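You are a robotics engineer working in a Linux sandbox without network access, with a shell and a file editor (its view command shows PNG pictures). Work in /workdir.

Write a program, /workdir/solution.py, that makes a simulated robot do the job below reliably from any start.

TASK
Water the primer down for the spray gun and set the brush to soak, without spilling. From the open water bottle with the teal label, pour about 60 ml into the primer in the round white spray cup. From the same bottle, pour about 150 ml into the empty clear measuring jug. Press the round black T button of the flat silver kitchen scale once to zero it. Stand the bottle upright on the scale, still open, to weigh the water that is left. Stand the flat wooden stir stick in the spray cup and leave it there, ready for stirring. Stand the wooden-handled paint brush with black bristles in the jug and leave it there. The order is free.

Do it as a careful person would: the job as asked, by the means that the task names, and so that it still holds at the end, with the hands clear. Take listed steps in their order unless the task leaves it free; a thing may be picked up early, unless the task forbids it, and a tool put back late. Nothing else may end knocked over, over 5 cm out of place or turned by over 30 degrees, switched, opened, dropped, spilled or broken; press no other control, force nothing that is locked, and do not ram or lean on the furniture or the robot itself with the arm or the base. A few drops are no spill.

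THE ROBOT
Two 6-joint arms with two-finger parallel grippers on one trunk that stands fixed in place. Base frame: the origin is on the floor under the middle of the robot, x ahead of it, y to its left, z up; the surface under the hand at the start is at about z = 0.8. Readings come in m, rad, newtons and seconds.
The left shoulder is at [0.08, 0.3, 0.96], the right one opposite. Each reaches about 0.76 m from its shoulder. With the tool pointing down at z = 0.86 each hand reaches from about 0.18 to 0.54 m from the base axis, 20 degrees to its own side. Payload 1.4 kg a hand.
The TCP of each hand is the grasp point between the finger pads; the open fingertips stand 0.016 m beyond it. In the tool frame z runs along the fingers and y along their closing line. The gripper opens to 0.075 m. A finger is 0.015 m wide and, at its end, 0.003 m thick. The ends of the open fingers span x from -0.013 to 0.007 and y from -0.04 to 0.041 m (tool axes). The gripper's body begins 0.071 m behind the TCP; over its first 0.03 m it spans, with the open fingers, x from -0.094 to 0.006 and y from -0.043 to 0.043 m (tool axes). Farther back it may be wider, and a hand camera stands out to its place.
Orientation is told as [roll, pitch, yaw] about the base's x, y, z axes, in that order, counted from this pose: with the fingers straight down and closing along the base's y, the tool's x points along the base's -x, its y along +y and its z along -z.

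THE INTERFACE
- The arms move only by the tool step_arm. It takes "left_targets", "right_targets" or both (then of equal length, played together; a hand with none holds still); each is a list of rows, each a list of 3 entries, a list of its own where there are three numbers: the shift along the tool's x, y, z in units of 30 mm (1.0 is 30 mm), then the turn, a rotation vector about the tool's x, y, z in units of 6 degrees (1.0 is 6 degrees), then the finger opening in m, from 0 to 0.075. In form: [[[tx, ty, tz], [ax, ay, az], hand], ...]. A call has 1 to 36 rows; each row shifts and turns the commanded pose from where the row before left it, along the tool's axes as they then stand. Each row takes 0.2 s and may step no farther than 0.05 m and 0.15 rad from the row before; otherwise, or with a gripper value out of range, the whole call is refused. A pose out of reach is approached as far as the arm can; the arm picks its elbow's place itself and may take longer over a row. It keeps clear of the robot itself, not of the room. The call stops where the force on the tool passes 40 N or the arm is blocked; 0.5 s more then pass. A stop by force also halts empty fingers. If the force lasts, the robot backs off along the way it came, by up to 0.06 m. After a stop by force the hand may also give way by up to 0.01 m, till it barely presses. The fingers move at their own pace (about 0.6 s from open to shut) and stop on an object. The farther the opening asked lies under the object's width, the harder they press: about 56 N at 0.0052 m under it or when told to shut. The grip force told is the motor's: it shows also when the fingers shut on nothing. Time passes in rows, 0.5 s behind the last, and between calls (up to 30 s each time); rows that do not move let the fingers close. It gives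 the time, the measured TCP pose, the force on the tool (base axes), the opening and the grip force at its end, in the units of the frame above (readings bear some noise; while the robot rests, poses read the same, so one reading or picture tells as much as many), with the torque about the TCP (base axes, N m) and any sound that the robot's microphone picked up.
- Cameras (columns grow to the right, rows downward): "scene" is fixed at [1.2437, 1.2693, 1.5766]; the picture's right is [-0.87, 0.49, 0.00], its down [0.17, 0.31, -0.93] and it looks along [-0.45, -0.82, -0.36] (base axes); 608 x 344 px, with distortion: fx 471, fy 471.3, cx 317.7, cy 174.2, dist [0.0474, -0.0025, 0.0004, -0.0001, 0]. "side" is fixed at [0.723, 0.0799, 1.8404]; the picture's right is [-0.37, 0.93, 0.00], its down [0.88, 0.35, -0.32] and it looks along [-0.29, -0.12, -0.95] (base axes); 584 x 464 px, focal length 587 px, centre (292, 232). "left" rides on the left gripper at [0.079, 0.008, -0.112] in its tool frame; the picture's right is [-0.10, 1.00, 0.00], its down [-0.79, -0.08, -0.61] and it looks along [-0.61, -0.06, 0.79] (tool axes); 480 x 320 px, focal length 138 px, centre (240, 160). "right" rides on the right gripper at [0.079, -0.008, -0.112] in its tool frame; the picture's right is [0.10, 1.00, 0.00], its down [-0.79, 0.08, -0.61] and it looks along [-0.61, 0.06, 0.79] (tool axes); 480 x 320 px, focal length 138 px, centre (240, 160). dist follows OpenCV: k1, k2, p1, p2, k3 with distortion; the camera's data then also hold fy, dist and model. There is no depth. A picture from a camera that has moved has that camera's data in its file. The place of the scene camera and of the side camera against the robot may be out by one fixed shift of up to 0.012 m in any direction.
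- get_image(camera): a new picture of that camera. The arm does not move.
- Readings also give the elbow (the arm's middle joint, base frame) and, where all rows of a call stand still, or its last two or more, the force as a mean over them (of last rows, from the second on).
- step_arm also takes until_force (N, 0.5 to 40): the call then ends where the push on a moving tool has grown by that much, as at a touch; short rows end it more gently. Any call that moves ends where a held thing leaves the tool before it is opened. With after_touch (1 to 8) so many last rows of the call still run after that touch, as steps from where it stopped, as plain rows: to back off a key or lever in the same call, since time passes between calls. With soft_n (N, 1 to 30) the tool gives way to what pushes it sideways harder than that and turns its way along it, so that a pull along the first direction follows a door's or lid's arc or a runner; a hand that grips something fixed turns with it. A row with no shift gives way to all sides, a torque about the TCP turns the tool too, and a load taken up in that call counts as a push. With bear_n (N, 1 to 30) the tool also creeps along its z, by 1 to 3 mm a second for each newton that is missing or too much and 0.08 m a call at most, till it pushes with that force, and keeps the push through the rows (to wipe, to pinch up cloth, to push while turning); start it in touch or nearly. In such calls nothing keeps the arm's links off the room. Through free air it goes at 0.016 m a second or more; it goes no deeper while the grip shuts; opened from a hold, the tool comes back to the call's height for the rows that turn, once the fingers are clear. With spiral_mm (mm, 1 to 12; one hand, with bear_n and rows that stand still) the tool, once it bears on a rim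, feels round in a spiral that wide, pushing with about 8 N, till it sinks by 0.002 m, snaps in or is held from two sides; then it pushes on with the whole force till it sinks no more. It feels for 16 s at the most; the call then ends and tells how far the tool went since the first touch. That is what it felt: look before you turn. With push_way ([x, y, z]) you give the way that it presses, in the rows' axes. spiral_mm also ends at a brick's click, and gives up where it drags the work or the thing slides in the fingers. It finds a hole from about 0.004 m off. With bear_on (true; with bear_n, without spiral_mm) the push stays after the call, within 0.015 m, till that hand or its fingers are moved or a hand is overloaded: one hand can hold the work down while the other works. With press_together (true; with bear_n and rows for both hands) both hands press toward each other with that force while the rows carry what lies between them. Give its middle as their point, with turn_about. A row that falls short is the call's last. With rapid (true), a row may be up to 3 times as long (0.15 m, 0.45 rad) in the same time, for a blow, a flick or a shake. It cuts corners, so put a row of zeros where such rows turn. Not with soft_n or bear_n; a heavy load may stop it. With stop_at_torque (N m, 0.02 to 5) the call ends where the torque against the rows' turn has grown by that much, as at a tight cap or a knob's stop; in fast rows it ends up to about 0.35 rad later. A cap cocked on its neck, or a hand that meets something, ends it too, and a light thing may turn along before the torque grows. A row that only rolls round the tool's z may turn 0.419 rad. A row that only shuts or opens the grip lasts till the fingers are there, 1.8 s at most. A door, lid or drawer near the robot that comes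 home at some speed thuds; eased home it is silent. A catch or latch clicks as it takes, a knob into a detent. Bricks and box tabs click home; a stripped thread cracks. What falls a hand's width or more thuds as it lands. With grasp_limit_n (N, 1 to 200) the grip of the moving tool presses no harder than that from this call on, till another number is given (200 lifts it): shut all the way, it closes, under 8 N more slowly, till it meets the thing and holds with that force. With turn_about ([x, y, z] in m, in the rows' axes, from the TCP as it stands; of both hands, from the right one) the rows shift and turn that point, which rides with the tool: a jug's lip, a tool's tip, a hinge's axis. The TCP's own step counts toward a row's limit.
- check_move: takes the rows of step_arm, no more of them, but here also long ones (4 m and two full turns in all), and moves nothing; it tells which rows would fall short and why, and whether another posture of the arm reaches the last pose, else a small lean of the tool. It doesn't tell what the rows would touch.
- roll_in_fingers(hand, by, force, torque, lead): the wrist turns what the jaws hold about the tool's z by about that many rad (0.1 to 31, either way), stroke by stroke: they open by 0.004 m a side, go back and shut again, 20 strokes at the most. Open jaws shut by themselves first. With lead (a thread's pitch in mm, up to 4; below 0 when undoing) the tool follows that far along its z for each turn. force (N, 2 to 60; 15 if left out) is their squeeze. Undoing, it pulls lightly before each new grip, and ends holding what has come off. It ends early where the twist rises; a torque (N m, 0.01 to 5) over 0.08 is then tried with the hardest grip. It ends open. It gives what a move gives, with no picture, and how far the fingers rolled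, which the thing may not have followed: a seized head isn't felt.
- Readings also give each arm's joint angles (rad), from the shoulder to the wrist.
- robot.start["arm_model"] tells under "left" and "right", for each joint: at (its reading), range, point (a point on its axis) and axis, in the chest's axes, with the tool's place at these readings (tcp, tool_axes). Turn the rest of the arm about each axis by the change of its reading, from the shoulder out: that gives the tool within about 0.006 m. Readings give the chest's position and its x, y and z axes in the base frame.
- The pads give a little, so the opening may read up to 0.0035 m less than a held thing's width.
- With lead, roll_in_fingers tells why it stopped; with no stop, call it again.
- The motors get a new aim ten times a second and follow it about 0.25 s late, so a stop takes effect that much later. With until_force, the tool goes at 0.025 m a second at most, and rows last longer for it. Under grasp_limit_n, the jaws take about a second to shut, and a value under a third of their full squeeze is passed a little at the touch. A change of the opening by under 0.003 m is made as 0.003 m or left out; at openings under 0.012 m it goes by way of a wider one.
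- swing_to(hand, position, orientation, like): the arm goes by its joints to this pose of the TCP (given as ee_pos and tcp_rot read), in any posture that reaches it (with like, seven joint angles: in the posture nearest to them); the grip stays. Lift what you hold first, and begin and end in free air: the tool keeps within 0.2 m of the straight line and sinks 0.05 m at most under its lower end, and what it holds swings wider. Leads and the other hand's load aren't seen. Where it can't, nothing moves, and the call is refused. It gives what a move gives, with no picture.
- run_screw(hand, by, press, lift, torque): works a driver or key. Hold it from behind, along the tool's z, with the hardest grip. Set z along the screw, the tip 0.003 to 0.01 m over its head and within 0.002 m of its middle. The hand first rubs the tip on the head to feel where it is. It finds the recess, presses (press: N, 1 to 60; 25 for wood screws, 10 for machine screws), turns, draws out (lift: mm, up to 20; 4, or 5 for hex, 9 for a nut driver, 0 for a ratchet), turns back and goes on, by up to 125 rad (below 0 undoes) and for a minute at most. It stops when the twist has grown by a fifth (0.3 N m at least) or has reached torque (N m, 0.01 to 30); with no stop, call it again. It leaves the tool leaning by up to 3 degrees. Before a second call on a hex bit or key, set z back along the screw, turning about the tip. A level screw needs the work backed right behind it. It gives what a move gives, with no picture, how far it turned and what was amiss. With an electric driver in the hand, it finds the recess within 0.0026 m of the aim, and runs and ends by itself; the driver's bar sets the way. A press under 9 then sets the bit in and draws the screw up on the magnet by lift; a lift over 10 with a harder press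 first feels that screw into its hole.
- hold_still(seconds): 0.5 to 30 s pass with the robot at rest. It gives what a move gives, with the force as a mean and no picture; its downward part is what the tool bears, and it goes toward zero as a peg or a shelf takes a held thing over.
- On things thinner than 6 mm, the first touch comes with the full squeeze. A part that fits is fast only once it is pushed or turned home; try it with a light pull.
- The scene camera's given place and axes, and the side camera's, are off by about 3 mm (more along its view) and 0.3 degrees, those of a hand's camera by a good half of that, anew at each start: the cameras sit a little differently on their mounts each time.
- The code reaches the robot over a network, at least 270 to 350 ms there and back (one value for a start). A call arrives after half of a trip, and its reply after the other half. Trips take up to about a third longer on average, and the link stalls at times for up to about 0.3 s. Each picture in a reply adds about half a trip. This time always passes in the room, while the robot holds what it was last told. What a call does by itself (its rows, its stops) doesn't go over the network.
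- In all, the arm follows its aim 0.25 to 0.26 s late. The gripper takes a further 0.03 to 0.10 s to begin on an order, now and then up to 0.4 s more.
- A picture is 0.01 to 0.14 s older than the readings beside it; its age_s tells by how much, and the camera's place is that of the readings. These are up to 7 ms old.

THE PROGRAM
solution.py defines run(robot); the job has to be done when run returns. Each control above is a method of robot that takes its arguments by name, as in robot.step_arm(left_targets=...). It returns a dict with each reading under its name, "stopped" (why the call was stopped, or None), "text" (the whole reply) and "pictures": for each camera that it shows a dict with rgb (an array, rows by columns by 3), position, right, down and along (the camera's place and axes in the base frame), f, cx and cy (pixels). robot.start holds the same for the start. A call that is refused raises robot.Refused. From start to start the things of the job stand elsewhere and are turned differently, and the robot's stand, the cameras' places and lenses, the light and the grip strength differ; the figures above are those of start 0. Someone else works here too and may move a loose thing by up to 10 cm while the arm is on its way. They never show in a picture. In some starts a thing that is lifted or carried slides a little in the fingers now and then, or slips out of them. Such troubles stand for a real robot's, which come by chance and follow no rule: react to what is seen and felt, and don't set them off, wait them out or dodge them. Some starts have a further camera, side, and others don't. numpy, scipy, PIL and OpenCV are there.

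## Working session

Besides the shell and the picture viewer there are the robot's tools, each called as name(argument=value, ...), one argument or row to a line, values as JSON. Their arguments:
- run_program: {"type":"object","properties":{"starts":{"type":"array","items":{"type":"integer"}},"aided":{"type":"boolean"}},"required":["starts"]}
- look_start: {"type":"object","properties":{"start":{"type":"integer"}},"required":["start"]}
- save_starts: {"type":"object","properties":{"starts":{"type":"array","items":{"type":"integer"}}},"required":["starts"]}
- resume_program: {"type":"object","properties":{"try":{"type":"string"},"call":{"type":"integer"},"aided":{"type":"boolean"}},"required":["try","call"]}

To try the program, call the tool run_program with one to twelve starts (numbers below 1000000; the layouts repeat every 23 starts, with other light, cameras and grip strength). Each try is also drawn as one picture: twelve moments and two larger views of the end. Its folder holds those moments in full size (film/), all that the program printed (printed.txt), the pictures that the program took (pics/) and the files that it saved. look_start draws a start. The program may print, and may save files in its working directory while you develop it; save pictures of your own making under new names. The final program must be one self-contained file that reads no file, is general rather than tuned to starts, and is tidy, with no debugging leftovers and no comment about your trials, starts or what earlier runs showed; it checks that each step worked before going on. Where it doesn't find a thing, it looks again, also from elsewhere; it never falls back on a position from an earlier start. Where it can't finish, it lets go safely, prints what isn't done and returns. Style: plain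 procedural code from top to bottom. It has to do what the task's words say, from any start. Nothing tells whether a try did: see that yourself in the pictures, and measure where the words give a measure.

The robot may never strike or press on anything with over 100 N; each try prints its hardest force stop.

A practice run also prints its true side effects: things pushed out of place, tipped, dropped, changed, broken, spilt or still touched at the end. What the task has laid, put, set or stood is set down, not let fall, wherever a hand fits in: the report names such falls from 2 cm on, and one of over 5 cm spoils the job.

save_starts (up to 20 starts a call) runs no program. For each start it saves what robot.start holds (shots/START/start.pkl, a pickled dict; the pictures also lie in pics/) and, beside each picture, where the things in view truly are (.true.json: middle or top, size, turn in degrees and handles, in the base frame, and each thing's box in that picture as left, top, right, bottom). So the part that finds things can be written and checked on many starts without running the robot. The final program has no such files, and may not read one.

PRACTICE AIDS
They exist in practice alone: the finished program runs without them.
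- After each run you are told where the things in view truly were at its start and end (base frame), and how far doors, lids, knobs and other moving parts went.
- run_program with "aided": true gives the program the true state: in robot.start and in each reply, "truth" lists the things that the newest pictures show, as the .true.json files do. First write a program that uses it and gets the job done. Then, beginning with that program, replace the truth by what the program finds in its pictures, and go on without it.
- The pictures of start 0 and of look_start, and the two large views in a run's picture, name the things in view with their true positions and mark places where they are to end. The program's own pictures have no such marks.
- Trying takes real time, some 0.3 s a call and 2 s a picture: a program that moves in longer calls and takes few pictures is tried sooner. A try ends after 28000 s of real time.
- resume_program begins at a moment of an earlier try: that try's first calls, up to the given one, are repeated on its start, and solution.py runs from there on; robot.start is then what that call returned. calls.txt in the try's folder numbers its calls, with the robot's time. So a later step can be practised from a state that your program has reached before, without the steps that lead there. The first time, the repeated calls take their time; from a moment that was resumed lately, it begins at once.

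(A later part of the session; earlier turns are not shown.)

```bash
cd /workdir && cat src/g_task.py
```

```text
# ---------------------------------------------------------------- looking before acting

CLOSE = {"bottle": .25, "scale": .4, "stick": .4, "brush": .35}  # least match in a hand's picture
HELD = {"bottle": .3, "stick": .5, "brush": .4}  # and of a held thing in the fixed cameras' pictures
LOOKOUTS = (("left", .5, .15), ("right", .45, -.15), ("left", .42, .33), ("right", .4, -.35), ("left", .65, .15))


def need(*names):
    """Make sure that these things are known; those that are not are looked for from above."""
    for hand, x, y in LOOKOUTS:
        if all(name in S["things"] for name in names):
            return
        if not S[hand]["holds"]:
            travel(hand, shift(x, y, 1.1) @ aim(0, 1.45 - 2 * (x - .4)))
            view = look(hand)
            calibrate(hand, view, reading(hand))
            survey([view])
            park(hand)
    for name in names:
        if name not in S["things"]:
            raise Trouble(f"the {name} is nowhere to be seen")


def doubt(name):
    """Stop because a thing is not seen at its place, unless it was still there after the last such stop."""
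    place, before = S["things"][name][:3, 3], S["doubted"].get(name)
    if before is None or norm(place - before) > .01:
        S["doubted"][name] = place
        raise Trouble(f"the {name} is not seen where it was")


def arrive(hand, pose, gap=None, at=None):
    """Go to a pose in free air, and make sure that nothing was moved meanwhile, least of all the thing at."""
    travel(hand, pose, gap)
    views = fixed_views()
    moved = survey(views)
    if moved:
        raise Trouble(f"the {moved[0]} has been moved")
    if at and S["match"][at] < .7 * SURE[at]:
        doubt(at)
    return views


def sight(hand, name):
    """See how a thing stands to the hand that is about to touch it, with that hand's camera."""
    view, known = look(hand), S["things"][name]
    if name == "bottle":  # glare changes its seeming width, so its distance is hardly left free
        middle = shift(*known[:3, 3] + .1 * UP) @ turn(z=heading(tool(hand) @ turn(y=-np.pi / 2)))
        pose, match, _ = fit([view], name, known, (.0015, .004, .004, .008, .008, 0), middle)
    else:
        calibrate(hand, view, reading(hand))
        pose, match, _ = fit([view], name, known, on_bench(name, .004))
    if match < CLOSE[name]:
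        doubt(name)
    elif name == "bottle":
        S[hand]["offset"] -= ((pose - known) @ (0, 0, .1, 1))[:3]
    else:
        S["things"][name] = pose


def check_hold(hand, views=None):
    """Make sure that the hand still has its thing, and see how it may have slid or swung in the fingers.

    The fixed cameras' views show where the thing is in the room; without them the hand's camera is used.
    """
    arm = S[hand]
    name, T = arm["holds"], tool(hand)
    if opening(hand) < .012:
        raise Trouble(f"the {name} has slipped out")
    spread, least = np.array([.007, .004, .005, .02, .04, .02]), HELD[name]
    if views is None:
        views, spread, least = [look(hand)], np.array([.006, .001, .002, .04, .04, .03]), 1.4 * least
    if name == "bottle":
        spread[[3, 5]] = 0
    views, known = [{**view, "loads": []} for view in views], T @ arm["grip"]
    x, _, z = arm["grip"][:3, 2 if name == "bottle" else 0]
    pivot = T @ shift(z=TIP / 2) @ turn(y=-np.arctan(z / x))  # its x runs along the thing
    pose, match, _ = fit(views, name, known, spread, pivot)
    if name == "bottle" and norm(untwist(inv(known) @ pose)[3:]) < .045:
        pose, match, _ = fit(views, name, known, spread * (1, 1, 1, 0, 0, 0), pivot)
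    for slide in (-.012, .012, -.036, .036):
        slid = pivot @ shift(x=slide) @ inv(pivot) @ known
        rough = fit(views, name, slid, (.012, *spread[1:3], 0, .12, 0), pivot)[0]
        other, better, _ = fit(views, name, rough, spread, pivot)
        if better > match + .06:
            pose, match = other, better
    if match > least:
        arm["grip"] = inv(T) @ pose


def shut(hand, name, force, widths):
    """Close the fingers on a thing and make sure that they have it."""
    gap = S[hand]["gap"]
    stay(hand, 1, gap=0, grasp_limit_n=force)
    stay(hand, 3)
    if not widths[0] < opening(hand) < widths[1]:
        stay(hand, 1, gap=gap)
        raise Trouble(f"the fingers missed the {name}")
    meant = inv(target(hand)) @ S["things"][name]
    miss = untwist(inv(tool(hand)) @ target(hand)) * (1, 0, 1, 0, 1, 0)  # the pads set the rest right
    S[hand].update(holds=name, grip=twist(miss) @ meant)


def let_go(hand, gap):
    stay(hand, 5, load=0.0)
    stay(hand, 1, gap=gap)
    S[hand]["holds"] = None


# ---------------------------------------------------------------- the scale

def zero_scale():
    """Press the T button till it clicks."""
    hand = "left"

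    def touch(yaw, pitch):
        button = carry(S["things"]["scale"], [BUTTON])[0]
        return shift(*button) @ aim(yaw, pitch) @ shift(x=-.004, z=-TIP)

    def cost(yaw, pitch):
        T = touch(yaw, pitch)
        return risk(hand, T, 0, ("scale", "bench")) + risk(hand, shift(z=.07) @ T, 0) + .1 * yaw ** 2

    if S["clicked"]:
        return
    need("scale")
    way = plan("press the button", cost, (-1.5, 1.5), (1.3, 1.42))
    arrive(hand, shift(z=.07) @ touch(*way), 0)
    for height in (.025, .008):
        sight(hand, "scale")
        glide(hand, shift(z=height) @ touch(*way))
    for depth in (.007, .012, .018):
        glide(hand, shift(z=-depth) @ touch(*way), .004)
        S["clicked"] = "click" in S["last"]["text"]
        if S["clicked"]:
            break
    glide(hand, shift(z=.06) @ touch(*way))
    if not S["clicked"]:
        raise Trouble("the button did not click")


def read_scale():
    """The grams that the scale shows, read from close above, if need be from either side."""
    hand = "left"

    def pose(yaw, pitch, distance):
        display = shift(*carry(S["things"]["scale"], [DISPLAY])[0])
        return display @ aim(yaw, pitch) @ turn(y=-.1) @ shift(z=-distance) @ turn(y=.1) @ shift(-.079, 0, .112)

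    def cost(yaw, pitch, distance):
        return risk(hand, pose(yaw, pitch, distance), WIDE) + 40 * distance - pitch + .1 * yaw ** 2

    for yaws in ((-1.7, 0), (0, 1.7)):
        way, least = cheapest(cost, yaws, (.9, 1.57), (.14, .25))
        if least < FORBIDDEN:
            travel(hand, pose(*way), WIDE)
            for _ in range(2):
                view = look(hand)
                spread = (.006, .006, .004, .025, .025, .04)
                grams = read_display(view, fit([view], "scale", S["things"]["scale"], spread, tool(hand))[0])
                if grams is not None and EMPTY < grams < S.get("grams", 600) + 4:
                    return grams
    raise Trouble("the scale cannot be read")


# ---------------------------------------------------------------- the bottle

WANTED = {"jug": 150, "cup": 60}  # ml
NEAR_ENOUGH = {"jug": 8, "cup": 5}
LIP, MOUTH = .011, .199  # the radius and height of the bottle's opening
EMPTY = 20  # the bare bottle's grams
LINGER = 18  # the ml that stand above the lip without running over it
DRAIN = 3.5  # the seconds in which the rest of what stands above the lip falls to 1 / e


def on_scale():
    bottle = S["things"]["bottle"]
    return not holder("bottle") and over_scale(bottle, PAN[:2], .04) and bottle[2, 3] > TABLE + PAN[2] / 2


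def drawn(T, up, back):
    return shift(z=up) @ T @ shift(z=-back)


def bottle_weight():
    return .0098 * S.get("grams", 360)


def held_at():
    """How far above its foot the bottle is held."""
    return inv(S["left"]["grip"])[2, 3]


def set_down(level):
    """Stand the held bottle straight below, on what is at that level, and let go."""
    hand, arm = "left", S["left"]
    x, y, z = (target(hand) @ arm["grip"])[:3, 3]
    glide(hand, shift(z=level - z - .004) @ target(hand), .005)
    let_go(hand, WIDE)
    S["things"]["bottle"] = shift(x, y, level)


def fetch_bottle():
    """Pinch a bottle that is all but out of reach with the fingertips, and stand it a little nearer."""
    hand, arm = "left", S["left"]

    def farthest():
        x, y, z = S["things"]["bottle"][:3, 3]
        yaw = np.arctan2(y - SHOULDER[hand][1], x - SHOULDER[hand][0])
        poses = shift(x, y, z + .14) @ turn(z=yaw) @ shift(x=-np.arange(0, .1, .001)) @ aim(0, -.12)
        return poses[np.argmax(angles(hand, poses)[:, 2] > .7)]

    if risk(hand, drawn(farthest(), .01, .04), WIDE, ("bottle",)) >= FORBIDDEN:
        raise Trouble("no room to fetch the bottle")
    arrive(hand, drawn(farthest(), .03, .09), WIDE)
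    sight(hand, "bottle")
    grasp = farthest()
    glide(hand, drawn(grasp, .005, .03))
    glide(hand, grasp, .006)
    if norm((grasp - S["things"]["bottle"])[:2, 3]) > .005:
        # A nearly straight elbow is unsteady, so the arm goes to its very limit and back in single steps.
        straight = arm["q"] + (arm["q"][2] - LOW[2]) * np.array([0, .5, -1, .5, 0, 0])
        arm["command"] = arm["command"] @ shift(z=-.008)
        follow(hand, straight[None], 0, grasp_limit_n=2)  # gentle fingers are slow, and arrive after the arm
        follow(hand, np.tile(angles(hand, drawn(grasp, .008, .004)), (4, 1)), grasp_limit_n=12)
        S["things"]["bottle"] = shift(*target(hand)[:2, 3], TABLE)
    shut(hand, "bottle", 12, (.04, .066))
    glide(hand, drawn(grasp, .015, .04), .004, load=bottle_weight())
    set_down(TABLE)
    glide(hand, drawn(grasp, .03, .12))
    park(hand)
    survey(fixed_views())


def take_bottle():
    """Take the bottle by its middle."""
    hand = "left"

    def grasp(yaw, pitch, height):
        return shift(*S["things"]["bottle"][:3, 3]) @ shift(z=height) @ aim(yaw, pitch) @ shift(z=.004)

    def cost(yaw, pitch, height):
        T = grasp(yaw, pitch, height)
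        near = sum(risk(hand, pose, WIDE, ("bottle",)) for pose in (T, drawn(T, .06, .015), drawn(T, 0, .06)))
        return near + risk(hand, drawn(T, .03, .11), WIDE) + ((height - .085) / .03) ** 2

    ranges = (-1.4, 1.2), *(((.22, .22), (.09, .09)) if on_scale() else ((-.05, .35), (.085, .125)))
    if not on_scale() and cheapest(cost, *ranges)[1] >= FORBIDDEN:
        fetch_bottle()
    way = plan("take the bottle", cost, *ranges)
    arrive(hand, drawn(grasp(*way), .03, .11), WIDE)
    sight(hand, "bottle")
    glide(hand, drawn(grasp(*way), 0, .06))
    sight(hand, "bottle")
    glide(hand, grasp(*way))
    S["things"]["bottle"] = shift(*S["things"]["bottle"][:3, 3]) @ turn(z=way[0])
    shut(hand, "bottle", 12, (.048, .066))
    stay(hand, 5, load=bottle_weight())
    glide(hand, drawn(target(hand), .06, .015))
    check_hold(hand, fixed_views())
    if held_at() > .142:
        set_down(S["things"]["bottle"][2, 3])
        raise Trouble("the fingers have slid up to the bottle's shoulder")


def stand_bottle(foot, at=None):
    """Stand the held bottle at the place that foot() gives, and draw the hand back."""
    hand, arm = "left", S["left"]

    def stand(yaw):
        return shift(*foot()) @ turn(z=yaw) @ inv(arm["grip"])

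    def cost(yaw):
        T, skip = stand(yaw), ("bottle",)
        return (risk(hand, T, WIDE, skip) + risk(hand, T @ shift(z=-.08), WIDE, skip)
                + risk(hand, shift(z=.045) @ T, WIDE, skip, load_of(hand)))

    yaw, = plan("stand the bottle", cost, (-1.4, 1.2))
    check_hold(hand, arrive(hand, shift(z=.045) @ stand(yaw), at=at))
    glide(hand, shift(z=-.004) @ stand(yaw), .008)
    let_go(hand, WIDE)
    S["things"]["bottle"] = shift(*foot())
    glide(hand, target(hand) @ shift(z=-.08))


def capacity(tilt):
    """The millilitres that stay in the bottle at a tilt."""
    z = np.arange(.0015, MOUTH, .001)
    radius = np.interp(z, *PROFILE["bottle"].T) - .0008
    level = np.clip((LIP - (MOUTH - z) / np.tan(tilt)) / radius, -1, 1)
    return (radius ** 2 * (np.arccos(level) - level * np.sqrt(1 - level ** 2))).sum() * 1000


def tilt_for(grams):
    """The tilt at which the bottle begins to run when it has this weight."""
    tilts = np.arange(100, 20, -.5) * DEG
    return np.interp(grams - EMPTY - LINGER, [capacity(tilt) for tilt in tilts], tilts) + S["bias"]


def pour(vessel):
    """Tip the held bottle over a vessel for as long as a dose takes that falls safely short of too much.

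    Nothing is poured from a bottle that has slid far in the fingers.
    """
    hand, arm = "left", S["left"]
    if held_at() > .11:
        return
    missing = WANTED[vessel] - S["poured"][vessel]
    dose = min(missing, .7 * missing + 5)
    head = max(70, dose + 20)  # the ml that are brought above the lip
    rows = max(round((-DRAIN * np.log(1 - dose / head) - .5) / .2), 0)
    brink, peak = tilt_for(S["grams"]) - 3 * DEG, tilt_for(S["grams"] - head)
    first = brink - 12 * DEG

    def tipped(tilt, toward, spin, height, rise):
        lip = shift(z=PROFILE[vessel][-1, 0] + height + rise * (peak - tilt)) @ turn(z=toward) @ shift(x=-.01)
        bottle = lip @ turn(y=tilt) @ shift(x=-LIP, z=-MOUTH) @ turn(z=np.pi / 2 + spin)
        return shift(*S["things"][vessel][:3, 3]) @ bottle @ inv(arm["grip"])

    def cost(toward, spin, height, rise):
        T = tipped(np.linspace(first, peak, 4)[:, None], toward, spin, height, rise)
        return risk(hand, T, .056, ("bottle",), load_of(hand)).mean(0) + 60 * height + 10 * rise + 8 * spin ** 2

    way = plan("pour", cost, (-2.9, -.8), (-.7, .1), (.03, .1), (0, .15))
    check_hold(hand, arrive(hand, tipped(first, *way), at=vessel))
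    if held_at() > .11:
        return
    S["pouring"] = (vessel, None)
    try:
        glide(hand, tipped(brink, *way), .008)
        top = peak + np.clip(brink - tilt_of(tool(hand) @ arm["grip"]), -2 * DEG, 2 * DEG)
        tilts = np.r_[np.linspace(brink, top, 4)[1:], rows * [top], np.linspace(top, first, 8)[1:]]
        follow(hand, angles(hand, tipped(tilts, *way)), load=.0098 * (S["grams"] - dose))
    except Trouble:
        glide(hand, tipped(first, *way))
        raise
    S["pouring"] = (vessel, dose)


def weigh():
    """Stand the bottle on the scale, and book what it has lost since it last stood there."""
    if not on_scale():
        if not holder("bottle"):
            take_bottle()
        stand_bottle(lambda: carry(S["things"]["scale"], [PAN])[0], "scale")
    grams = read_scale()
    if S["pouring"]:
        vessel, dose = S["pouring"]
        S["poured"][vessel] += S["grams"] - grams
        if dose:
            S["bias"] += tilt_for(S["grams"] - dose) - tilt_for(grams)
    S["grams"], S["pouring"] = grams, None


def share_water():
    """Pour and weigh by turns till both vessels have their share; the bottle stays on the scale."""
    need("scale", "bottle", "cup", "jug")
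    if "grams" not in S or S["pouring"]:
        weigh()
    for vessel in WANTED:
        for _ in range(8):
            if S["poured"][vessel] >= WANTED[vessel] - NEAR_ENOUGH[vessel]:
                break
            if not holder("bottle"):
                take_bottle()
            pour(vessel)
            weigh()
        else:
            raise Trouble(f"the {vessel} does not fill")
    if not on_scale():
        weigh()
    park("left")


# ---------------------------------------------------------------- the stick and the brush

PLACES = {"stick": (-.12, 0), "brush": (-.085, -.065)}  # where along its length each may be held to stand it
ANYWHERE = {"stick": (-.12, .12), "brush": (.033, .033)}  # and to lay it elsewhere
SLANT = {"stick": .08, "brush": .35}  # how far the fingers may lean along it
LEANS = {"stick": (.07, .14), "brush": (.1, .28)}
LEDGE = {"stick": .023, "brush": .025}  # how far from its vessel's axis each passes the rim when it is let go


def pinch(place, slant, about=0):
    """The tool in the frame of a flat thing, with its camera towards the working end unless turned about."""
    return shift(x=place) @ turn(z=about) @ turn(x=np.pi) @ turn(y=slant) @ shift(z=-TIP)


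def gap_for(name, hold):
    near = np.mean(hold[..., 0, 3]) + np.array([-.012, 0, .012])
    return 2 * np.interp(near, *PROFILE[name].T).max() + .016


def standing(name, vessel, yaw, lean, height=0.0):
    """A flat thing that leans towards yaw in a vessel, or is that height above it on its way in.

    Its working end goes through the middle of the mouth, and then it is brought towards the rim.
    """
    depth = PROFILE[vessel][-1, 0]
    forward = np.clip(1 - height / (depth - .025), 0, 1) * (LEDGE[name] - depth * np.tan(lean))
    floor = shift(*S["things"][vessel][:3, 3] + (height + .004) * UP) @ turn(z=yaw) @ shift(x=forward)
    return floor @ aim(0, lean) @ turn(x=np.pi) @ shift(x=-HALF[name][0], z=-THICK[name] / 2)


def pick_cost(hand, name, lying, hold):
    T, gap = lying @ hold, gap_for(name, hold)
    return risk(hand, T, gap, (name, "bench")) + risk(hand, T @ shift(z=-.06), gap, (name,))


def stand_cost(hand, name, vessel, hold, yaw, lean):
    T, over = (standing(name, vessel, yaw, lean, height) @ hold for height in (0, PROFILE[vessel][-1, 0] + .03))
    return sum(risk(hand, pose, WIDE, (name,)) for pose in (T, over, shift(z=.03) @ T @ shift(z=-.06)))


def pick(hand, name, hold):
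    """Take a flat thing off the bench by its edges."""
    def above(height):
        return S["things"][name] @ hold @ shift(z=-height)

    def cost(x, y):
        T = shift(x, y, np.linspace(0, .05, 3)[:, None]) @ above(0)
        return risk(hand, T, gap, (name, "bench"), load_of(hand)).mean(0) + 2000 * (x ** 2 + y ** 2)

    gap = gap_for(name, hold)
    arrive(hand, above(.06), gap)
    sight(hand, name)
    glide(hand, above(.025))
    sight(hand, name)
    for depth in (.007, .012, .017):  # till the bench bears the fingertips
        glide(hand, above(-depth), .01)
        if (tool(hand) - target(hand))[2, 3] > .004:
            S[hand]["offset"][2] -= (tool(hand) - above(.001))[2, 3]
            break
    shut(hand, name, 40, (gap - .028, gap - .008))
    # It is first drawn out from under whatever may overhang it.
    S["things"][name] = shift(*cheapest(cost, (-.04, .04), (-.04, .04))[0]) @ S["things"][name]
    glide(hand, above(-.002), .008)
    glide(hand, shift(z=.05) @ above(0), .01)
    check_hold(hand)


def lay(hand, lying):
    """Lay the held flat thing on the bench at this pose."""
    name, gap = S[hand]["holds"], min(opening(hand) + .018, WIDE)
    down = lying @ inv(S[hand]["grip"])
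    travel(hand, down @ shift(z=-.045))
    glide(hand, shift(z=-.003) @ down, .01)
    let_go(hand, gap)
    S["things"][name] = lying
    glide(hand, target(hand) @ shift(z=-.06))


def best_hold(name, vessel):
    """The cost, hand and hold of the best way to take a flat thing and stand it in the vessel."""
    options = []
    for hand in HANDS:
        def cost(place, slant, yaw, lean):
            hold = pinch(place, slant)
            return (pick_cost(hand, name, S["things"][name], hold) + stand_cost(hand, name, vessel, hold, yaw, lean)
                    + slant ** 2 + 30 * place ** 2)
        way, least = cheapest(cost, PLACES[name], (-.08, SLANT[name]), (-1.5, 1.5), LEANS[name])
        options.append((least, hand, pinch(*way[:2])))
    return min(options)


def best_move(name):
    """The cost, hand, hold and new pose of the best way to lay a flat thing where it is easier to take."""
    lying, middle, options = S["things"][name], np.mean(ANYWHERE[name]), []

    def laid(yaw, forward, aside):  # never nearer to the bench's front edge
        return shift(forward, aside) @ lying @ shift(x=middle) @ turn(z=yaw) @ shift(x=-middle)

    for hand in HANDS:
        for about in (0, np.pi):
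            def cost(place, slant, next_slant, *move):
                hold, new, later = pinch(place, slant, about), laid(*move), pinch(np.mean(PLACES[name]), next_slant)
                return (pick_cost(hand, name, lying, hold) + pick_cost(hand, name, new, hold)
                        + np.min([pick_cost(taker, name, new, later) for taker in HANDS], 0)
                        + nearness(placed(new, filling(name)), (name, "bench")) + slant ** 2 + next_slant ** 2
                        + 50 * (place - middle) ** 2 + move[0] ** 2 + 50 * (move[1] ** 2 + move[2] ** 2))
            slants = SLANT[name] * np.array([(-1, 1), (.6, 1)])
            way, least = cheapest(cost, ANYWHERE[name], *slants, (-1.5, 1.5), (0, .06), (-.2, .2))
            options.append((least, hand, about, pinch(*way[:2], about), laid(*way[3:])))
    return min(options)


def take_flat(name, vessel):
    """Pick a flat thing up so that it can be stood in the vessel; if need be it is laid better first."""
    least, hand, hold = best_hold(name, vessel)
    if least > 4:
        cost, mover, _, first_hold, lying = best_move(name)
        if cost + 2 < min(least, FORBIDDEN):
            pick(mover, name, first_hold)
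            lay(mover, lying)
            least, hand, hold = best_hold(name, vessel)
            if hand != mover:
                park(mover)
    if least >= FORBIDDEN:
        raise Trouble(f"no room to take the {name}")
    pick(hand, name, hold)


def stand_in(name, vessel):
    """Stand a flat thing in a vessel, working end down."""
    if name in S["filled"]:
        return
    need(name, vessel)
    if not holder(name):
        take_flat(name, vessel)
    hand = holder(name)
    arm, depth = S[hand], PROFILE[vessel][-1, 0]
    way = plan(f"stand the {name}", lambda yaw, lean: stand_cost(hand, name, vessel, inv(arm["grip"]), yaw, lean),
               (-1.5, 1.5), LEANS[name])

    def inside(height):
        return standing(name, vessel, *way, height) @ inv(arm["grip"])

    views = arrive(hand, inside(depth + .035), at=vessel)
    check_hold(hand)
    check_hold(hand, views)
    glide(hand, inside(depth + .012))
    check_hold(hand, fixed_views())
    glide(hand, inside(depth + .012))
    glide(hand, inside(depth - .025), .006)
    if tool(hand)[2, 3] > target(hand)[2, 3] + .012:
        raise Trouble(f"the {name} has caught on the rim")
    glide(hand, inside(-.006), .01)
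    let_go(hand, WIDE)
    del S["things"][name]
    S["filled"][name] = vessel
    glide(hand, shift(z=.03) @ target(hand) @ shift(z=-.06))
    park(hand)
    lying, match = seek(fixed_views(), name, S["things"][vessel], .22)
    if match > SURE[name]:
        S["things"][name] = lying
        del S["filled"][name]
        raise Trouble(f"the {name} lies on the bench")


# ---------------------------------------------------------------- the job

def begin(robot):
    """Take the hands out of the way, set the cameras right and find the things."""
    cameras = [camera for camera in ("side", "scene") if camera in robot.start["pictures"]]
    S.clear()
    S.update(robot=robot, last=robot.start, fixed=dict.fromkeys(cameras, np.eye(4)), things={}, match={}, filled={},
             doubted={}, origin=np.zeros(3), clicked=False, poured=dict.fromkeys(WANTED, 0), pouring=None, bias=0.0)
    for hand in HANDS:
        S[hand] = dict(offset=np.zeros(3), skew=np.zeros(6), sure=False, way=np.zeros(6), gap=WIDE,
                       holds=None, grip=np.eye(4), load=0.0)
        adopt(hand)
    first = {hand: (view_of(hand, robot.start["pictures"][hand]), reading(hand)) for hand in HANDS}
    for hand in HANDS:
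        glide(hand, shift(z=.1) @ target(hand), .03)
        park(hand)
    views = fixed_views()
    S["bench"] = flatten(views[0], views[0]["T"])
    for camera, view in zip(cameras[1:], views[1:]):
        correction, match = register(view, view["T"][:3, 3], .008, .006)
        if match > .17:
            S["fixed"][camera], view["T"] = correction, correction @ view["T"]
    for hand, (view, read) in first.items():
        calibrate(hand, view, read)
        S["origin"] += (tool(hand, solve(hand, read)) - read)[:3, 3] / 2
    survey(views)


def recover():
    """After a mishap, draw both hands clear and look at everything afresh."""
    for hand in HANDS:
        if S[hand]["holds"] and opening(hand) < .012:
            S[hand].update(holds=None, load=0.0)
        back_off(hand)
        park(hand)
    S["match"], views = dict.fromkeys(SURE, 1.0), fixed_views()
    survey(views)
    lost = [name for name in S["things"] if not holder(name) and S["match"][name] < .7 * SURE[name]]
    for name in lost:
        del S["things"][name]
    if lost:
        survey(views)


def put_back():
    """Set what the hands still hold down where it was taken from."""
    for hand in HANDS:
        name = S[hand]["holds"]
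        if name == "bottle":
            stand_bottle(lambda: S["things"]["bottle"][:3, 3])
        elif name:
            lay(hand, S["things"][name])
        if name:
            park(hand)


def attempt(step, times):
    """Do a step, starting afresh after each mishap; gives whether it was done."""
    for count in range(times):
        try:
            if count:
                recover()
            step()
            return True
        except (Trouble, S["robot"].Refused) as trouble:
            print("Mishap:", trouble)
    return False


def look_over():
    """See that the bottle is still on the scale, and stand it there again if it is not."""
    survey(fixed_views())
    need("scale", "bottle")
    if not on_scale():
        weigh()
        park("left")


def run(robot):
    begin(robot)
    steps = {"zeroing the scale": zero_scale, "pouring and weighing the water": share_water,
             "standing the stick in the cup": lambda: stand_in("stick", "cup"),
             "standing the brush in the jug": lambda: stand_in("brush", "jug"),
             "leaving the bottle on the scale": look_over}
    for what, step in steps.items():
        if not attempt(step, 8):
            print("Not done:", what)
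            attempt(put_back, 3)
    print(f"By the scale, the jug got {S['poured']['jug']} ml and the cup {S['poured']['cup']} ml.")
```

```bash
cd /workdir && cat src/f_plan.py src/e_find.py; cat dev/tail.py dev/resume.py
```

```text
# ---------------------------------------------------------------- keeping clear

def distance_table(profile):
    """The distance from a round thing, for each millimetre of radius and height."""
    radius, z = np.mgrid[:300, :400] / 1000
    inside = (z <= profile[-1, 0]) & (radius <= np.interp(z, *profile.T))
    return (distance_transform_edt(~inside) - distance_transform_edt(inside)) / 1000


TABLES = {name: distance_table(PROFILE[name]) for name in ROUND}
# A vessel with all the room that a flat thing may take while it leans in it.
FILLED = {"jug": distance_table(np.vstack([PROFILE["jug"], [[.17, .085], [.225, .06]]])),
          "cup": distance_table(np.vstack([PROFILE["cup"], [[.28, .1], [.31, .06]]]))}
COLLAR = distance_table(np.array([[.135, .098], [.137, .07], [.145, .07]]))  # where the jug's handle may be
HALF = {"scale": (.085, .11), "stick": (.1525, .014), "brush": (.11, .0255)}


def room(name, spheres, table=None):
    """How far the nearest of some spheres stays from a thing."""
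    x, y, z = np.moveaxis(carry(inv(S["things"][name]), spheres[..., :3]), -1, 0)
    if name in ROUND:
        if table is None:
            table = FILLED[name] if name in S["filled"].values() else TABLES[name]
        gaps = table[np.minimum(1000 * np.hypot(x, y), 299).astype(int), np.clip(1000 * z, 0, 399).astype(int)]
    else:
        middle = THICK[name] / 2
        gaps = norm(np.maximum(stack(abs(x) - HALF[name][0], abs(y) - HALF[name][1], abs(z - middle) - middle), 0))
    return (gaps - spheres[..., 3]).min(-1)


def filling(name):
    """Spheres that fill a thing that can be carried."""
    place, radius = PROFILE[name].T
    along = np.linspace(place[0] + .7 * radius[0], place[-1] - .7 * radius[-1], 12)
    size = np.interp(along, place, radius)
    return stack(0, 0, along, size) if name in ROUND else stack(along, 0, THICK[name] / 2, size)


FORBIDDEN = 100


def crowding(spare):
    """A cost that is zero above 1 and forbidding below 0."""
    return np.maximum(1 - spare, 0) ** 2 + FORBIDDEN * (spare < 0) * (1 - spare)


def nearness(spheres, skip):
    """The cost of spheres that come near the bench or the things on it, other than those in skip."""
    gaps = [room(name, spheres) for name in S["things"] if name not in skip]
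    if "bench" not in skip:
        gaps.append((spheres[..., 2] - spheres[..., 3]).min(-1) - TABLE)
    cost = 4 * crowding((np.array(gaps) - .002) / .03).sum(0)
    if "jug" in S["things"] and "jug" not in skip:
        cost = cost + 2 * np.maximum(1 - room("jug", spheres, COLLAR) / .02, 0) ** 2
    return cost


def risk(hand, T, gap, skip=(), load=None):
    """The cost of tool poses: joints near their limits, the arm or its load (spheres) near things."""
    spheres = body(hand, T, gap)
    if load is not None:
        spheres = np.concatenate([spheres, placed(T, load)], -2)
    q = np.stack([angles(hand, T), solve(hand, shift(*-S["origin"]) @ T)])  # as the motors and as the links lie
    spare = np.minimum(q - LOW, HIGH - q) / (.2, .2, .6, .2, .2, .2)
    spare[..., 2] *= abs(spare[..., 2])  # the reach to spare goes with the square of the elbow's bend
    spare[0, ..., 2] -= np.maximum(.7 * (spare[1] - spare[0])[..., 2] - .22, 0)  # where the two differ, it is unsteady
    spare = np.minimum(spare[0] - (.03, .03, .22, .03, .03, .03), spare[1] - .15)
    return 3 * crowding(spare).sum(-1) + nearness(spheres, skip)


def cheapest(cost, *ranges, count=250):
    """The values within their ranges that cost least, by a narrowing random search, and that cost."""
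    rng, (low, high) = np.random.default_rng(0), np.transpose(ranges)
    tries = np.vstack([(low + high) / 2, rng.uniform(low, high, (2 * count, len(low)))])
    for width in (.15, .1, .06, .035, .02, 0):
        costs = cost(*tries.T)
        elite = tries[np.argsort(costs)[:8]]
        tries = elite[np.arange(count) % 8] + rng.normal(size=(count, len(low))) * width * (high - low)
        tries = np.vstack([elite[:1], np.clip(tries, low, high)])
    return elite[0], costs.min()


def plan(what, cost, *ranges, **options):
    values, least = cheapest(cost, *ranges, **options)
    if least >= FORBIDDEN:
        raise Trouble("no room to " + what)
    return values


def load_of(hand):
    """The spheres of what a hand holds, in the tool's frame."""
    return placed(S[hand]["grip"], filling(S[hand]["holds"])) if S[hand]["holds"] else None


def tilt_of(T):
    return np.arccos(np.clip(T[..., 2, 2], -1, 1))


def travel(hand, goal, gap=None):
    """Go through free air to a pose, bending the way round what stands in it."""
    arm = S[hand]
    start, end, part = arm["q"], angles(hand, goal), np.linspace(0, 1, 21)[:, None]
    waves = np.sin(np.pi * part * (1, 2, 3)) / (1, 2, 4)

    def ways(*bends):
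        return start + part * (end - start) + waves @ stack(*bends).reshape(-1, 3, 6)

    def cost(*bends):
        T = tool(hand, ways(*bends))
        total = risk(hand, T[:, 1:-1], arm["gap"], (arm["holds"],), load_of(hand)).sum(1)
        if arm["holds"] == "bottle":
            tilt = tilt_of(T @ arm["grip"])
            below = placed(T[:, 1:-1] @ arm["grip"], np.array([[0, 0, 0, .026]]))  # room for it to slide
            total += np.minimum(nearness(below, ("bottle",)), 4).sum(1)
            total += crowding((np.maximum(tilt[:, 0], tilt[:, -1]) - tilt.max(1)) / .1 + 1)
        return total + (stack(*bends) ** 2).sum(-1)

    bends = np.zeros(18)
    if cost(*bends[:, None])[0] > .3:
        bends = plan("move the arm", cost, *18 * [(-.6, .6)], count=120)
    follow(hand, paced(hand, ways(*bends)[0], .025 if arm["holds"] else .04), gap)


def park(hand):
    """Take a hand out of the cameras' way."""
    arm, side = S[hand], 1 if hand == "left" else -1
    if arm["holds"]:
        pose = shift(.45, side * .45, 1.1) @ aim(side * .4, .2)
    else:
        pose = shift(.29, side * .45, 1.05) @ aim(side * .6, 1.0)
    if norm(untwist(inv(pose) @ tool(hand))) < .1:
        return
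    travel(hand, pose)
    command = arm["command"]
    S["last"] = S["robot"].swing_to(
        hand=hand, position=command[:3, 3].tolist(), like=list(S["last"][hand + "_joint angles"]),
        orientation=Rotation.from_matrix((command @ DOWN)[:3, :3]).as_euler("xyz").tolist())


def back_off(hand):
    """Draw a hand clear of what it was working at: an empty one backwards, a laden one upwards."""
    arm, start = S[hand], target(hand)

    def pose(back, up):
        return shift(z=up) @ start @ shift(z=-back)

    def cost(back, up):
        part = np.linspace(.25, 1, 4)[:, None]
        T = pose(part * back, part * up)
        return risk(hand, T, arm["gap"], (arm["holds"],), load_of(hand)).sum(0) + 10 * (back + up)

    way, _ = cheapest(cost, (0, 0 if arm["holds"] else .1), (0, .2))
    if way.sum() > .005:
        glide(hand, pose(*way))


# ---------------------------------------------------------------- finding the things

SURE = {"scale": .45, "bottle": .3, "cup": .36, "jug": .22, "stick": .6, "brush": .42}  # least match


def holder(name):
    return next((hand for hand in HANDS if S[hand]["holds"] == name), None)


def fixed_views():
    return [look(camera) for camera in S["fixed"]]


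def over_scale(T, middle, half):
    """Whether a pose lies over a rectangle of the scale."""
    return "scale" in S["things"] and (abs((inv(S["things"]["scale"]) @ T)[:2, 3] - middle) < half).all()


def seek(views, name, near, radius):
    """Search for a thing within the arms' reach, if possible round a pose; gives its pose and match."""
    found = (None, 0.0)
    allowed = np.min([norm(BENCH - SHOULDER[hand]) for hand in HANDS], 0) < (.84 if name in ROUND else .68)
    if near is not None:
        allowed &= norm(BENCH - near[:3, 3]) < radius
    for view in views:
        for guess in candidates(view, name, 3, allowed):
            if name == "bottle" and over_scale(guess, 0, HALF["scale"]):
                guess = shift(z=PAN[2]) @ guess
            pose, match, seen = fit(views, name, guess, on_bench(name, .005))
            if seen > 30 and match > found[1]:
                found = (pose, match)
        if found[1] > SURE[name]:
            break
    return found


def survey(views):
    """Bring the places of the things that stand about up to date; gives those that have moved."""
    moved = []
    for name in SURE:
        if name in S["filled"] or holder(name):
            continue
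        known, match = S["things"].get(name), 0.0
        if known is not None:
            pose, match, seen = fit(views, name, known, on_bench(name, .004))
            if seen < 40:
                S["match"][name] = 0.0
                continue
        if match < max(SURE[name], .88 * S["match"].get(name, 0)):
            other, better = seek(views, name, known, .16)
            if better > max(SURE[name], match + .04):
                pose, match = other, better
        S["match"][name] = match
        if match >= SURE[name]:
            S["things"][name] = pose
            if known is None or norm(pose[:3, 3] - known[:3, 3]) > .018:
                moved.append(name)
    return moved


# The display's signs as pen strokes: x and y by turns, in half millimetres, 22 to a digit.
STROKES = {
    "0": [11, 2, 5, 4, 4, 13, 6, 23, 11, 25, 16, 23, 18, 13, 17, 4, 11, 2],
    "1": [5, 6, 11, 2, 13, 2, 12, 25, 5, 25, 19, 25],
    "2": [4, 6, 6, 3, 11, 2, 16, 3, 17, 8, 16, 12, 7, 19, 3, 25, 19, 25],
    "3": [4, 5, 7, 3, 11, 2, 16, 3, 18, 7, 14, 13, 9, 13, 14, 13, 18, 18, 18, 23, 11, 25, 6, 24, 4, 21],
    "4": [15, 25, 16, 2, 14, 2, 1, 19, 20, 19],
    "5": [17, 2, 5, 2, 5, 13, 11, 11, 17, 13, 19, 18, 16, 24, 11, 25, 6, 24, 4, 22],
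    "6": [17, 4, 12, 2, 6, 4, 3, 13, 5, 23, 11, 25, 17, 23, 18, 17, 15, 12, 11, 12, 5, 14],
    "7": [4, 2, 18, 2, 12, 12, 10, 18, 9, 25],
    "8": [11, 13, 6, 11, 4, 6, 7, 2, 15, 3, 18, 6, 16, 11, 5, 15, 3, 21, 6, 24, 11, 26, 17, 24, 18, 20, 17, 15, 11, 13],
    "9": [4, 23, 10, 25, 16, 23, 19, 14, 16, 4, 11, 2, 5, 4, 4, 10, 6, 15, 11, 16, 17, 12],
    "g": [30, 11, 21, 8, 16, 10, 14, 17, 17, 24, 23, 25, 30, 21, 29, 8, 29, 28, 28, 32, 22, 34, 16, 32],
}


def numeral(grams):
    """How the scale's display shows a number of grams, at a quarter of a millimetre a pixel."""
    image, text = np.zeros((88, 216), np.float32), f"{grams}g"
    zoom = 2.03 if grams > 99 else 2.2
    for place, sign in enumerate(text):
        points = np.reshape(STROKES[sign], (-1, 2)) + (22 * place - 11 * len(text) - 6, -18)
        cv2.polylines(image, [np.int32(8 * (zoom * points + (106, 44)))], False, 1, 7, shift=3)
    return -blur(image, 3)


def read_display(view, scale):
    """The grams on the display of the scale at this pose, or None where they are not plain."""
    x, y = np.meshgrid(np.arange(-.04, .04, .00025), np.arange(.018, -.018, -.00025))
    grey = sample(view["rgb"], pixels(view, carry(scale, stack(x, y, 0) + DISPLAY))).mean(2).astype(np.float32)
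    grey /= blur(cv2.dilate(grey, np.ones((25, 25))), 6) + 1
    numerals = [numeral(grams) for grams in range(600)]
    best = max(numerals, key=lambda image: cv2.matchTemplate(grey, image, cv2.TM_CCOEFF_NORMED).max())
    column, row = cv2.minMaxLoc(cv2.matchTemplate(grey, best, cv2.TM_CCOEFF_NORMED))[3]
    try:
        _, warp = cv2.findTransformECC(best, grey, np.float32([[1, 0, column], [0, 1, row]]), cv2.MOTION_AFFINE)
    except cv2.error:
        return None
    text = cv2.warpAffine(grey, warp, best.shape[::-1], flags=cv2.INTER_LINEAR | cv2.WARP_INVERSE_MAP)
    matches = np.array([np.corrcoef(text.ravel(), image.ravel())[0, 1] for image in numerals])
    grams = int(matches.argmax())
    rival = matches[abs(np.arange(600) - grams) > 3].max()
    return grams if matches[grams] > max(.88, rival + .008) else None


# ================= development logging only =================
import pickle as _pk, os as _os, time as _time, traceback as _tb, copy as _copy
_NAME={'bottle':'water bottle','cup':'spray cup','jug':'measuring jug','scale':'kitchen scale','stick':'stir stick','brush':'paint brush'}
_L=[];_TR={};_O=open('out.txt','w');_T0=_time.time();_D=[0]
np.set_printoptions(linewidth=200,suppress=True,precision=3)
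def _say(*a): print(' '*_D[0]+' '.join(str(x) for x in a),file=_O,flush=True)
def _snap(): return _copy.deepcopy({k:v for k,v in S.items() if k not in('robot','bench','last')})
class _Robot:
    Refused=Exception
    def __init__(s,r):
        s.r=r;s.Refused=r.Refused;s.start=r.start
        if _os.path.exists('/workdir/dev/noside'): s.start={**r.start,'pictures':{k:v for k,v in r.start['pictures'].items() if k!='side'}}
        s.note('start',{},r.start)
    def note(s,k,kw,r):
        for t in r.get('truth',[]): _TR[t['name']]=t
        _L.append({**r,'tag':k,'kw':{a:b for a,b in kw.items() if 'targets' not in a},'S':_snap(),'read':{a:b for a,b in S.get('last',r).items() if a not in('pictures','truth')},'tr':dict(_TR)})
        x=[l for l in r['text'].split('\n') if l and not l.startswith(('t:','left_','right_','chest','left joints allow','right joints allow','taken'))]
        if x and k!='start': _say('!',len(_L)-1,x)
        return r
    def __getattr__(s,k): return lambda **kw:s.note(k,kw,getattr(s.r,k)(**kw))
def _mm(v): return (np.asarray(v)*1e3).round().astype(int)
def _wrap(name,after=None,indent=False):
    f=globals()[name]
    def g(*a,**k):
        if indent: _say(f'> {name}',*[x if isinstance(x,str) else round(x,3) for x in a if isinstance(x,(str,float))],f'#{len(_L)} t={S.get("last",{}).get("t")} real={_time.time()-_T0:.0f}');_D[0]+=1
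        try: r=f(*a,**k)
        except Trouble as e:
            if indent: _say('TROUBLE',e)
            raise
        finally:
            if indent: _D[0]-=1
        if after: after(r,*a,**k)
        return r
    globals()[name]=g
def _cen(name,P): return carry(P,[(0,0,{'bottle':.1,'cup':.06,'jug':.073}.get(name) or THICK[name]/2)])[0]
def _fit(r,views,name,guess,spread,frame=None):
    if _Q: _Q[-1].append((name,r));return
    o=f'fit {name} {"+".join(str(v["cam"]) for v in views)} q={r[1]:.2f} w={r[2]:.0f} moved {_mm(_cen(name,r[0])-_cen(name,guess))} {(untwist(inv(guess)@r[0])[3:]/DEG).round(1)}'
    t=_TR.get(_NAME[name])
    if t: o+=f' | vs truth {_mm(_cen(name,r[0])-t["centre"])} tilt {tilt_of(r[0])/DEG:.1f}/{t["tilt"]}'
    _say(o)
_Q=[]
_wrap('fit',_fit)
_survey=survey
def survey(views):
    _Q.append([])
    try: r=_survey(views)
    finally: F=_Q.pop()
    o='survey'
    for n in SURE:
        f=[x[1] for x in F if x[0]==n]
        if f:
            o+=f' {n[:3]} {f[0][1]:.2f}/{f[0][2]:.0f}'+(f'>{max(x[1] for x in f):.2f}' if len(f)>1 else '')
            t=_TR.get(_NAME[n])
            if t and n in S['things'] and n!='jug': o+=str(_mm(_cen(n,S['things'][n])-t['centre'])[:2])
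    _say(o,r or '');return r
def _v(r,camera,picture): r['cam']=f'{camera}{len(_L)-1}'
_wrap('view_of',_v)
_wrap('calibrate',lambda r,h,*a:_say('cal',h,r,_mm(S[h]['offset']),(S[h]['skew'][3:]/DEG).round(1),f'q={_R[0]:.2f}'))
_R=[0]
_wrap('register',lambda r,*a:_R.__setitem__(0,r[1]))
_wrap('cheapest',lambda r,*a,**k:_say('plan',r[0].round(3) if len(r[0])<9 else 'bent',f'cost {r[1]:.2f}'))
def _fol(r,h,path,*a,**k):
    e=tool(h)@inv(target(h))
    _say(f'  {h[0]} #{len(_L)-1} n={len(path)} at',target(h)[:3,3].round(3),'err',_mm(tool(h)[:3,3]-target(h)[:3,3]),(untwist(e)[3:]/DEG).round(1),'op',opening(h),S['last'][h+'_gripper_force'],'F',S['last'][h+'_contact_force'])
_wrap('follow',_fol)
_wrap('read_display',lambda r,*a:_say('display',r))
_wrap('weigh',lambda r,*a:_say('WEIGH',S['grams'],S['poured'],'bias',round(S.get('bias',0)/DEG,2)))
_wrap('pour',lambda r,*a:_say('POURED',S['pouring']))
if _os.path.exists('/workdir/dev/dry'): zero_scale=share_water=lambda:None
if _os.path.exists('/workdir/dev/wet'): stand_in=lambda *a:None
for _n in ('begin','zero_scale','read_scale','take_bottle','fetch_bottle','stand_bottle','pour','pick','take_flat','stand_in','park','recover','seek','lay','put_back'):
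    if _n in globals(): _wrap(_n,indent=_n!='seek')
_run=run
def run(robot):
    try: _run(_Robot(robot));fixed_views()
    except Exception: _say(_tb.format_exc());print(_tb.format_exc()[-300:])
    finally:
        _say('END',S.get('poured'),S.get('grams'),'t',S['last']['t'],'real',round(_time.time()-_T0),'calls',len(_L));pass
        _pk.dump(_L,open('log.pkl','wb'))
def _restore(robot,name,i):
    import glob
    L=_pk.load(open(glob.glob(f'/workdir/runs/{name}*/log.pkl')[0],'rb'))
    r=next(r for r in L if r['tag']=='get_image');S.clear();S.update(_copy.deepcopy(r['S']));S['last']=r['read']
    c=list(r['pictures'])[0];v=view_of(c,r['pictures'][c]);b=flatten(v,v['T'])
    S.update(_copy.deepcopy(L[i]['S']));S.update(bench=b,robot=robot,last=robot.start);return L
if _os.path.exists('/workdir/dev/resume.py'): exec(open('/workdir/dev/resume.py').read())

def _run(robot):
    begin(robot)
    def step():
        if not holder('bottle'): take_bottle()
    attempt(step,6)
```

```bash
cd /workdir && for d in runs/038_*; do echo == $d; grep -E 'Mishap|TROUBLE|^ *!|END|fetch|held' $d/out.txt | cut -c1-200 | head -24; done
```

```text
== runs/038_start4613
 > fetch_bottle #9 t=18.3 real=39
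  ! 15 ['left hand out of reach, approached as far as the arm can: row 1 (row 1: the arm is stretched; short by 0.01 m and 0.0 rad)']
  TROUBLE the fingers missed the bottle
 TROUBLE the fingers missed the bottle
 > fetch_bottle #25 t=62.7 real=89
  ! 31 ['left hand out of reach, approached as far as the arm can: row 1 (row 1: the arm is stretched; short by 0.009 m and 0.0 rad)']
  TROUBLE the fingers missed the bottle
 TROUBLE the fingers missed the bottle
 > fetch_bottle #41 t=104.5 real=154
  ! 47 ['left hand out of reach, approached as far as the arm can: row 1 (row 1: the arm is stretched; short by 0.009 m and 0.0 rad)']
  TROUBLE the fingers missed the bottle
 TROUBLE the fingers missed the bottle
 > fetch_bottle #57 t=146.4 real=223
  ! 63 ['left hand out of reach, approached as far as the arm can: row 1 (row 1: the arm is stretched; short by 0.009 m and 0.0 rad)']
  TROUBLE the fingers missed the bottle
 TROUBLE the fingers missed the bottle
 > fetch_bottle #73 t=189.9 real=270
  ! 79 ['left hand out of reach, approached as far as the arm can: row 1 (row 1: the arm is stretched; short by 0.009 m and 0.0 rad)']
 TROUBLE no room to take the bottle
 > fetch_bottle #94 t=236.9 real=386
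END {'jug': 0, 'cup': 0} None t 309.5 real 531 calls 126
== runs/038_start4636
 > fetch_bottle #9 t=17.1 real=37
  ! 15 ['left hand out of reach, approached as far as the arm can: row 1 (row 1: the arm is stretched; short by 0.009 m and 0.0 rad)']
 TROUBLE no room to take the bottle
 > fetch_bottle #30 t=67.6 real=152
END {'jug': 0, 'cup': 0} None t 142.4 real 309 calls 62
== runs/038_start4659
 > fetch_bottle #9 t=17.1 real=38
  ! 15 ['left hand out of reach, approached as far as the arm can: row 1 (row 1: the arm is stretched; short by 0.009 m and 0.0 rad)']
  TROUBLE the fingers missed the bottle
 TROUBLE the fingers missed the bottle
 > fetch_bottle #25 t=62.7 real=98
  ! 31 ['left hand out of reach, approached as far as the arm can: row 1 (row 1: the arm is stretched; short by 0.01 m and 0.0 rad)']
 ! 54 ['stopped in row 9 (left hand): the held thing left the tool; the commanded pose is now the measured one']
 TROUBLE the arm was stopped: stopped in row 9 (left hand): the held thing left the tool; the commanded pose is now the measured one
END {'jug': 0, 'cup': 0} None t 173.4 real 319 calls 75
== runs/038_start4682
 > fetch_bottle #9 t=18.1 real=36
  ! 15 ['left hand out of reach, approached as far as the arm can: row 1 (row 1: the arm is stretched; short by 0.009 m and 0.0 rad)']
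  ! 19 ['stopped in row 15 (left hand): the held thing left the tool; the commanded pose is now the measured one']
  TROUBLE the arm was stopped: stopped in row 15 (left hand): the held thing left the tool; the commanded pose is now the measured one
 TROUBLE the arm was stopped: stopped in row 15 (left hand): the held thing left the tool; the commanded pose is now the measured one
END {'jug': 0, 'cup': 0} None t 94.6 real 176 calls 40
== runs/038_start4705
 > fetch_bottle #9 t=18.4 real=31
  ! 15 ['left hand out of reach, approached as far as the arm can: row 1 (row 1: the arm is stretched; short by 0.009 m and 0.0 rad)']
 TROUBLE the fingers missed the bottle
 > fetch_bottle #43 t=107.4 real=247
END {'jug': 0, 'cup': 0} None t 176.7 real 393 calls 75
```

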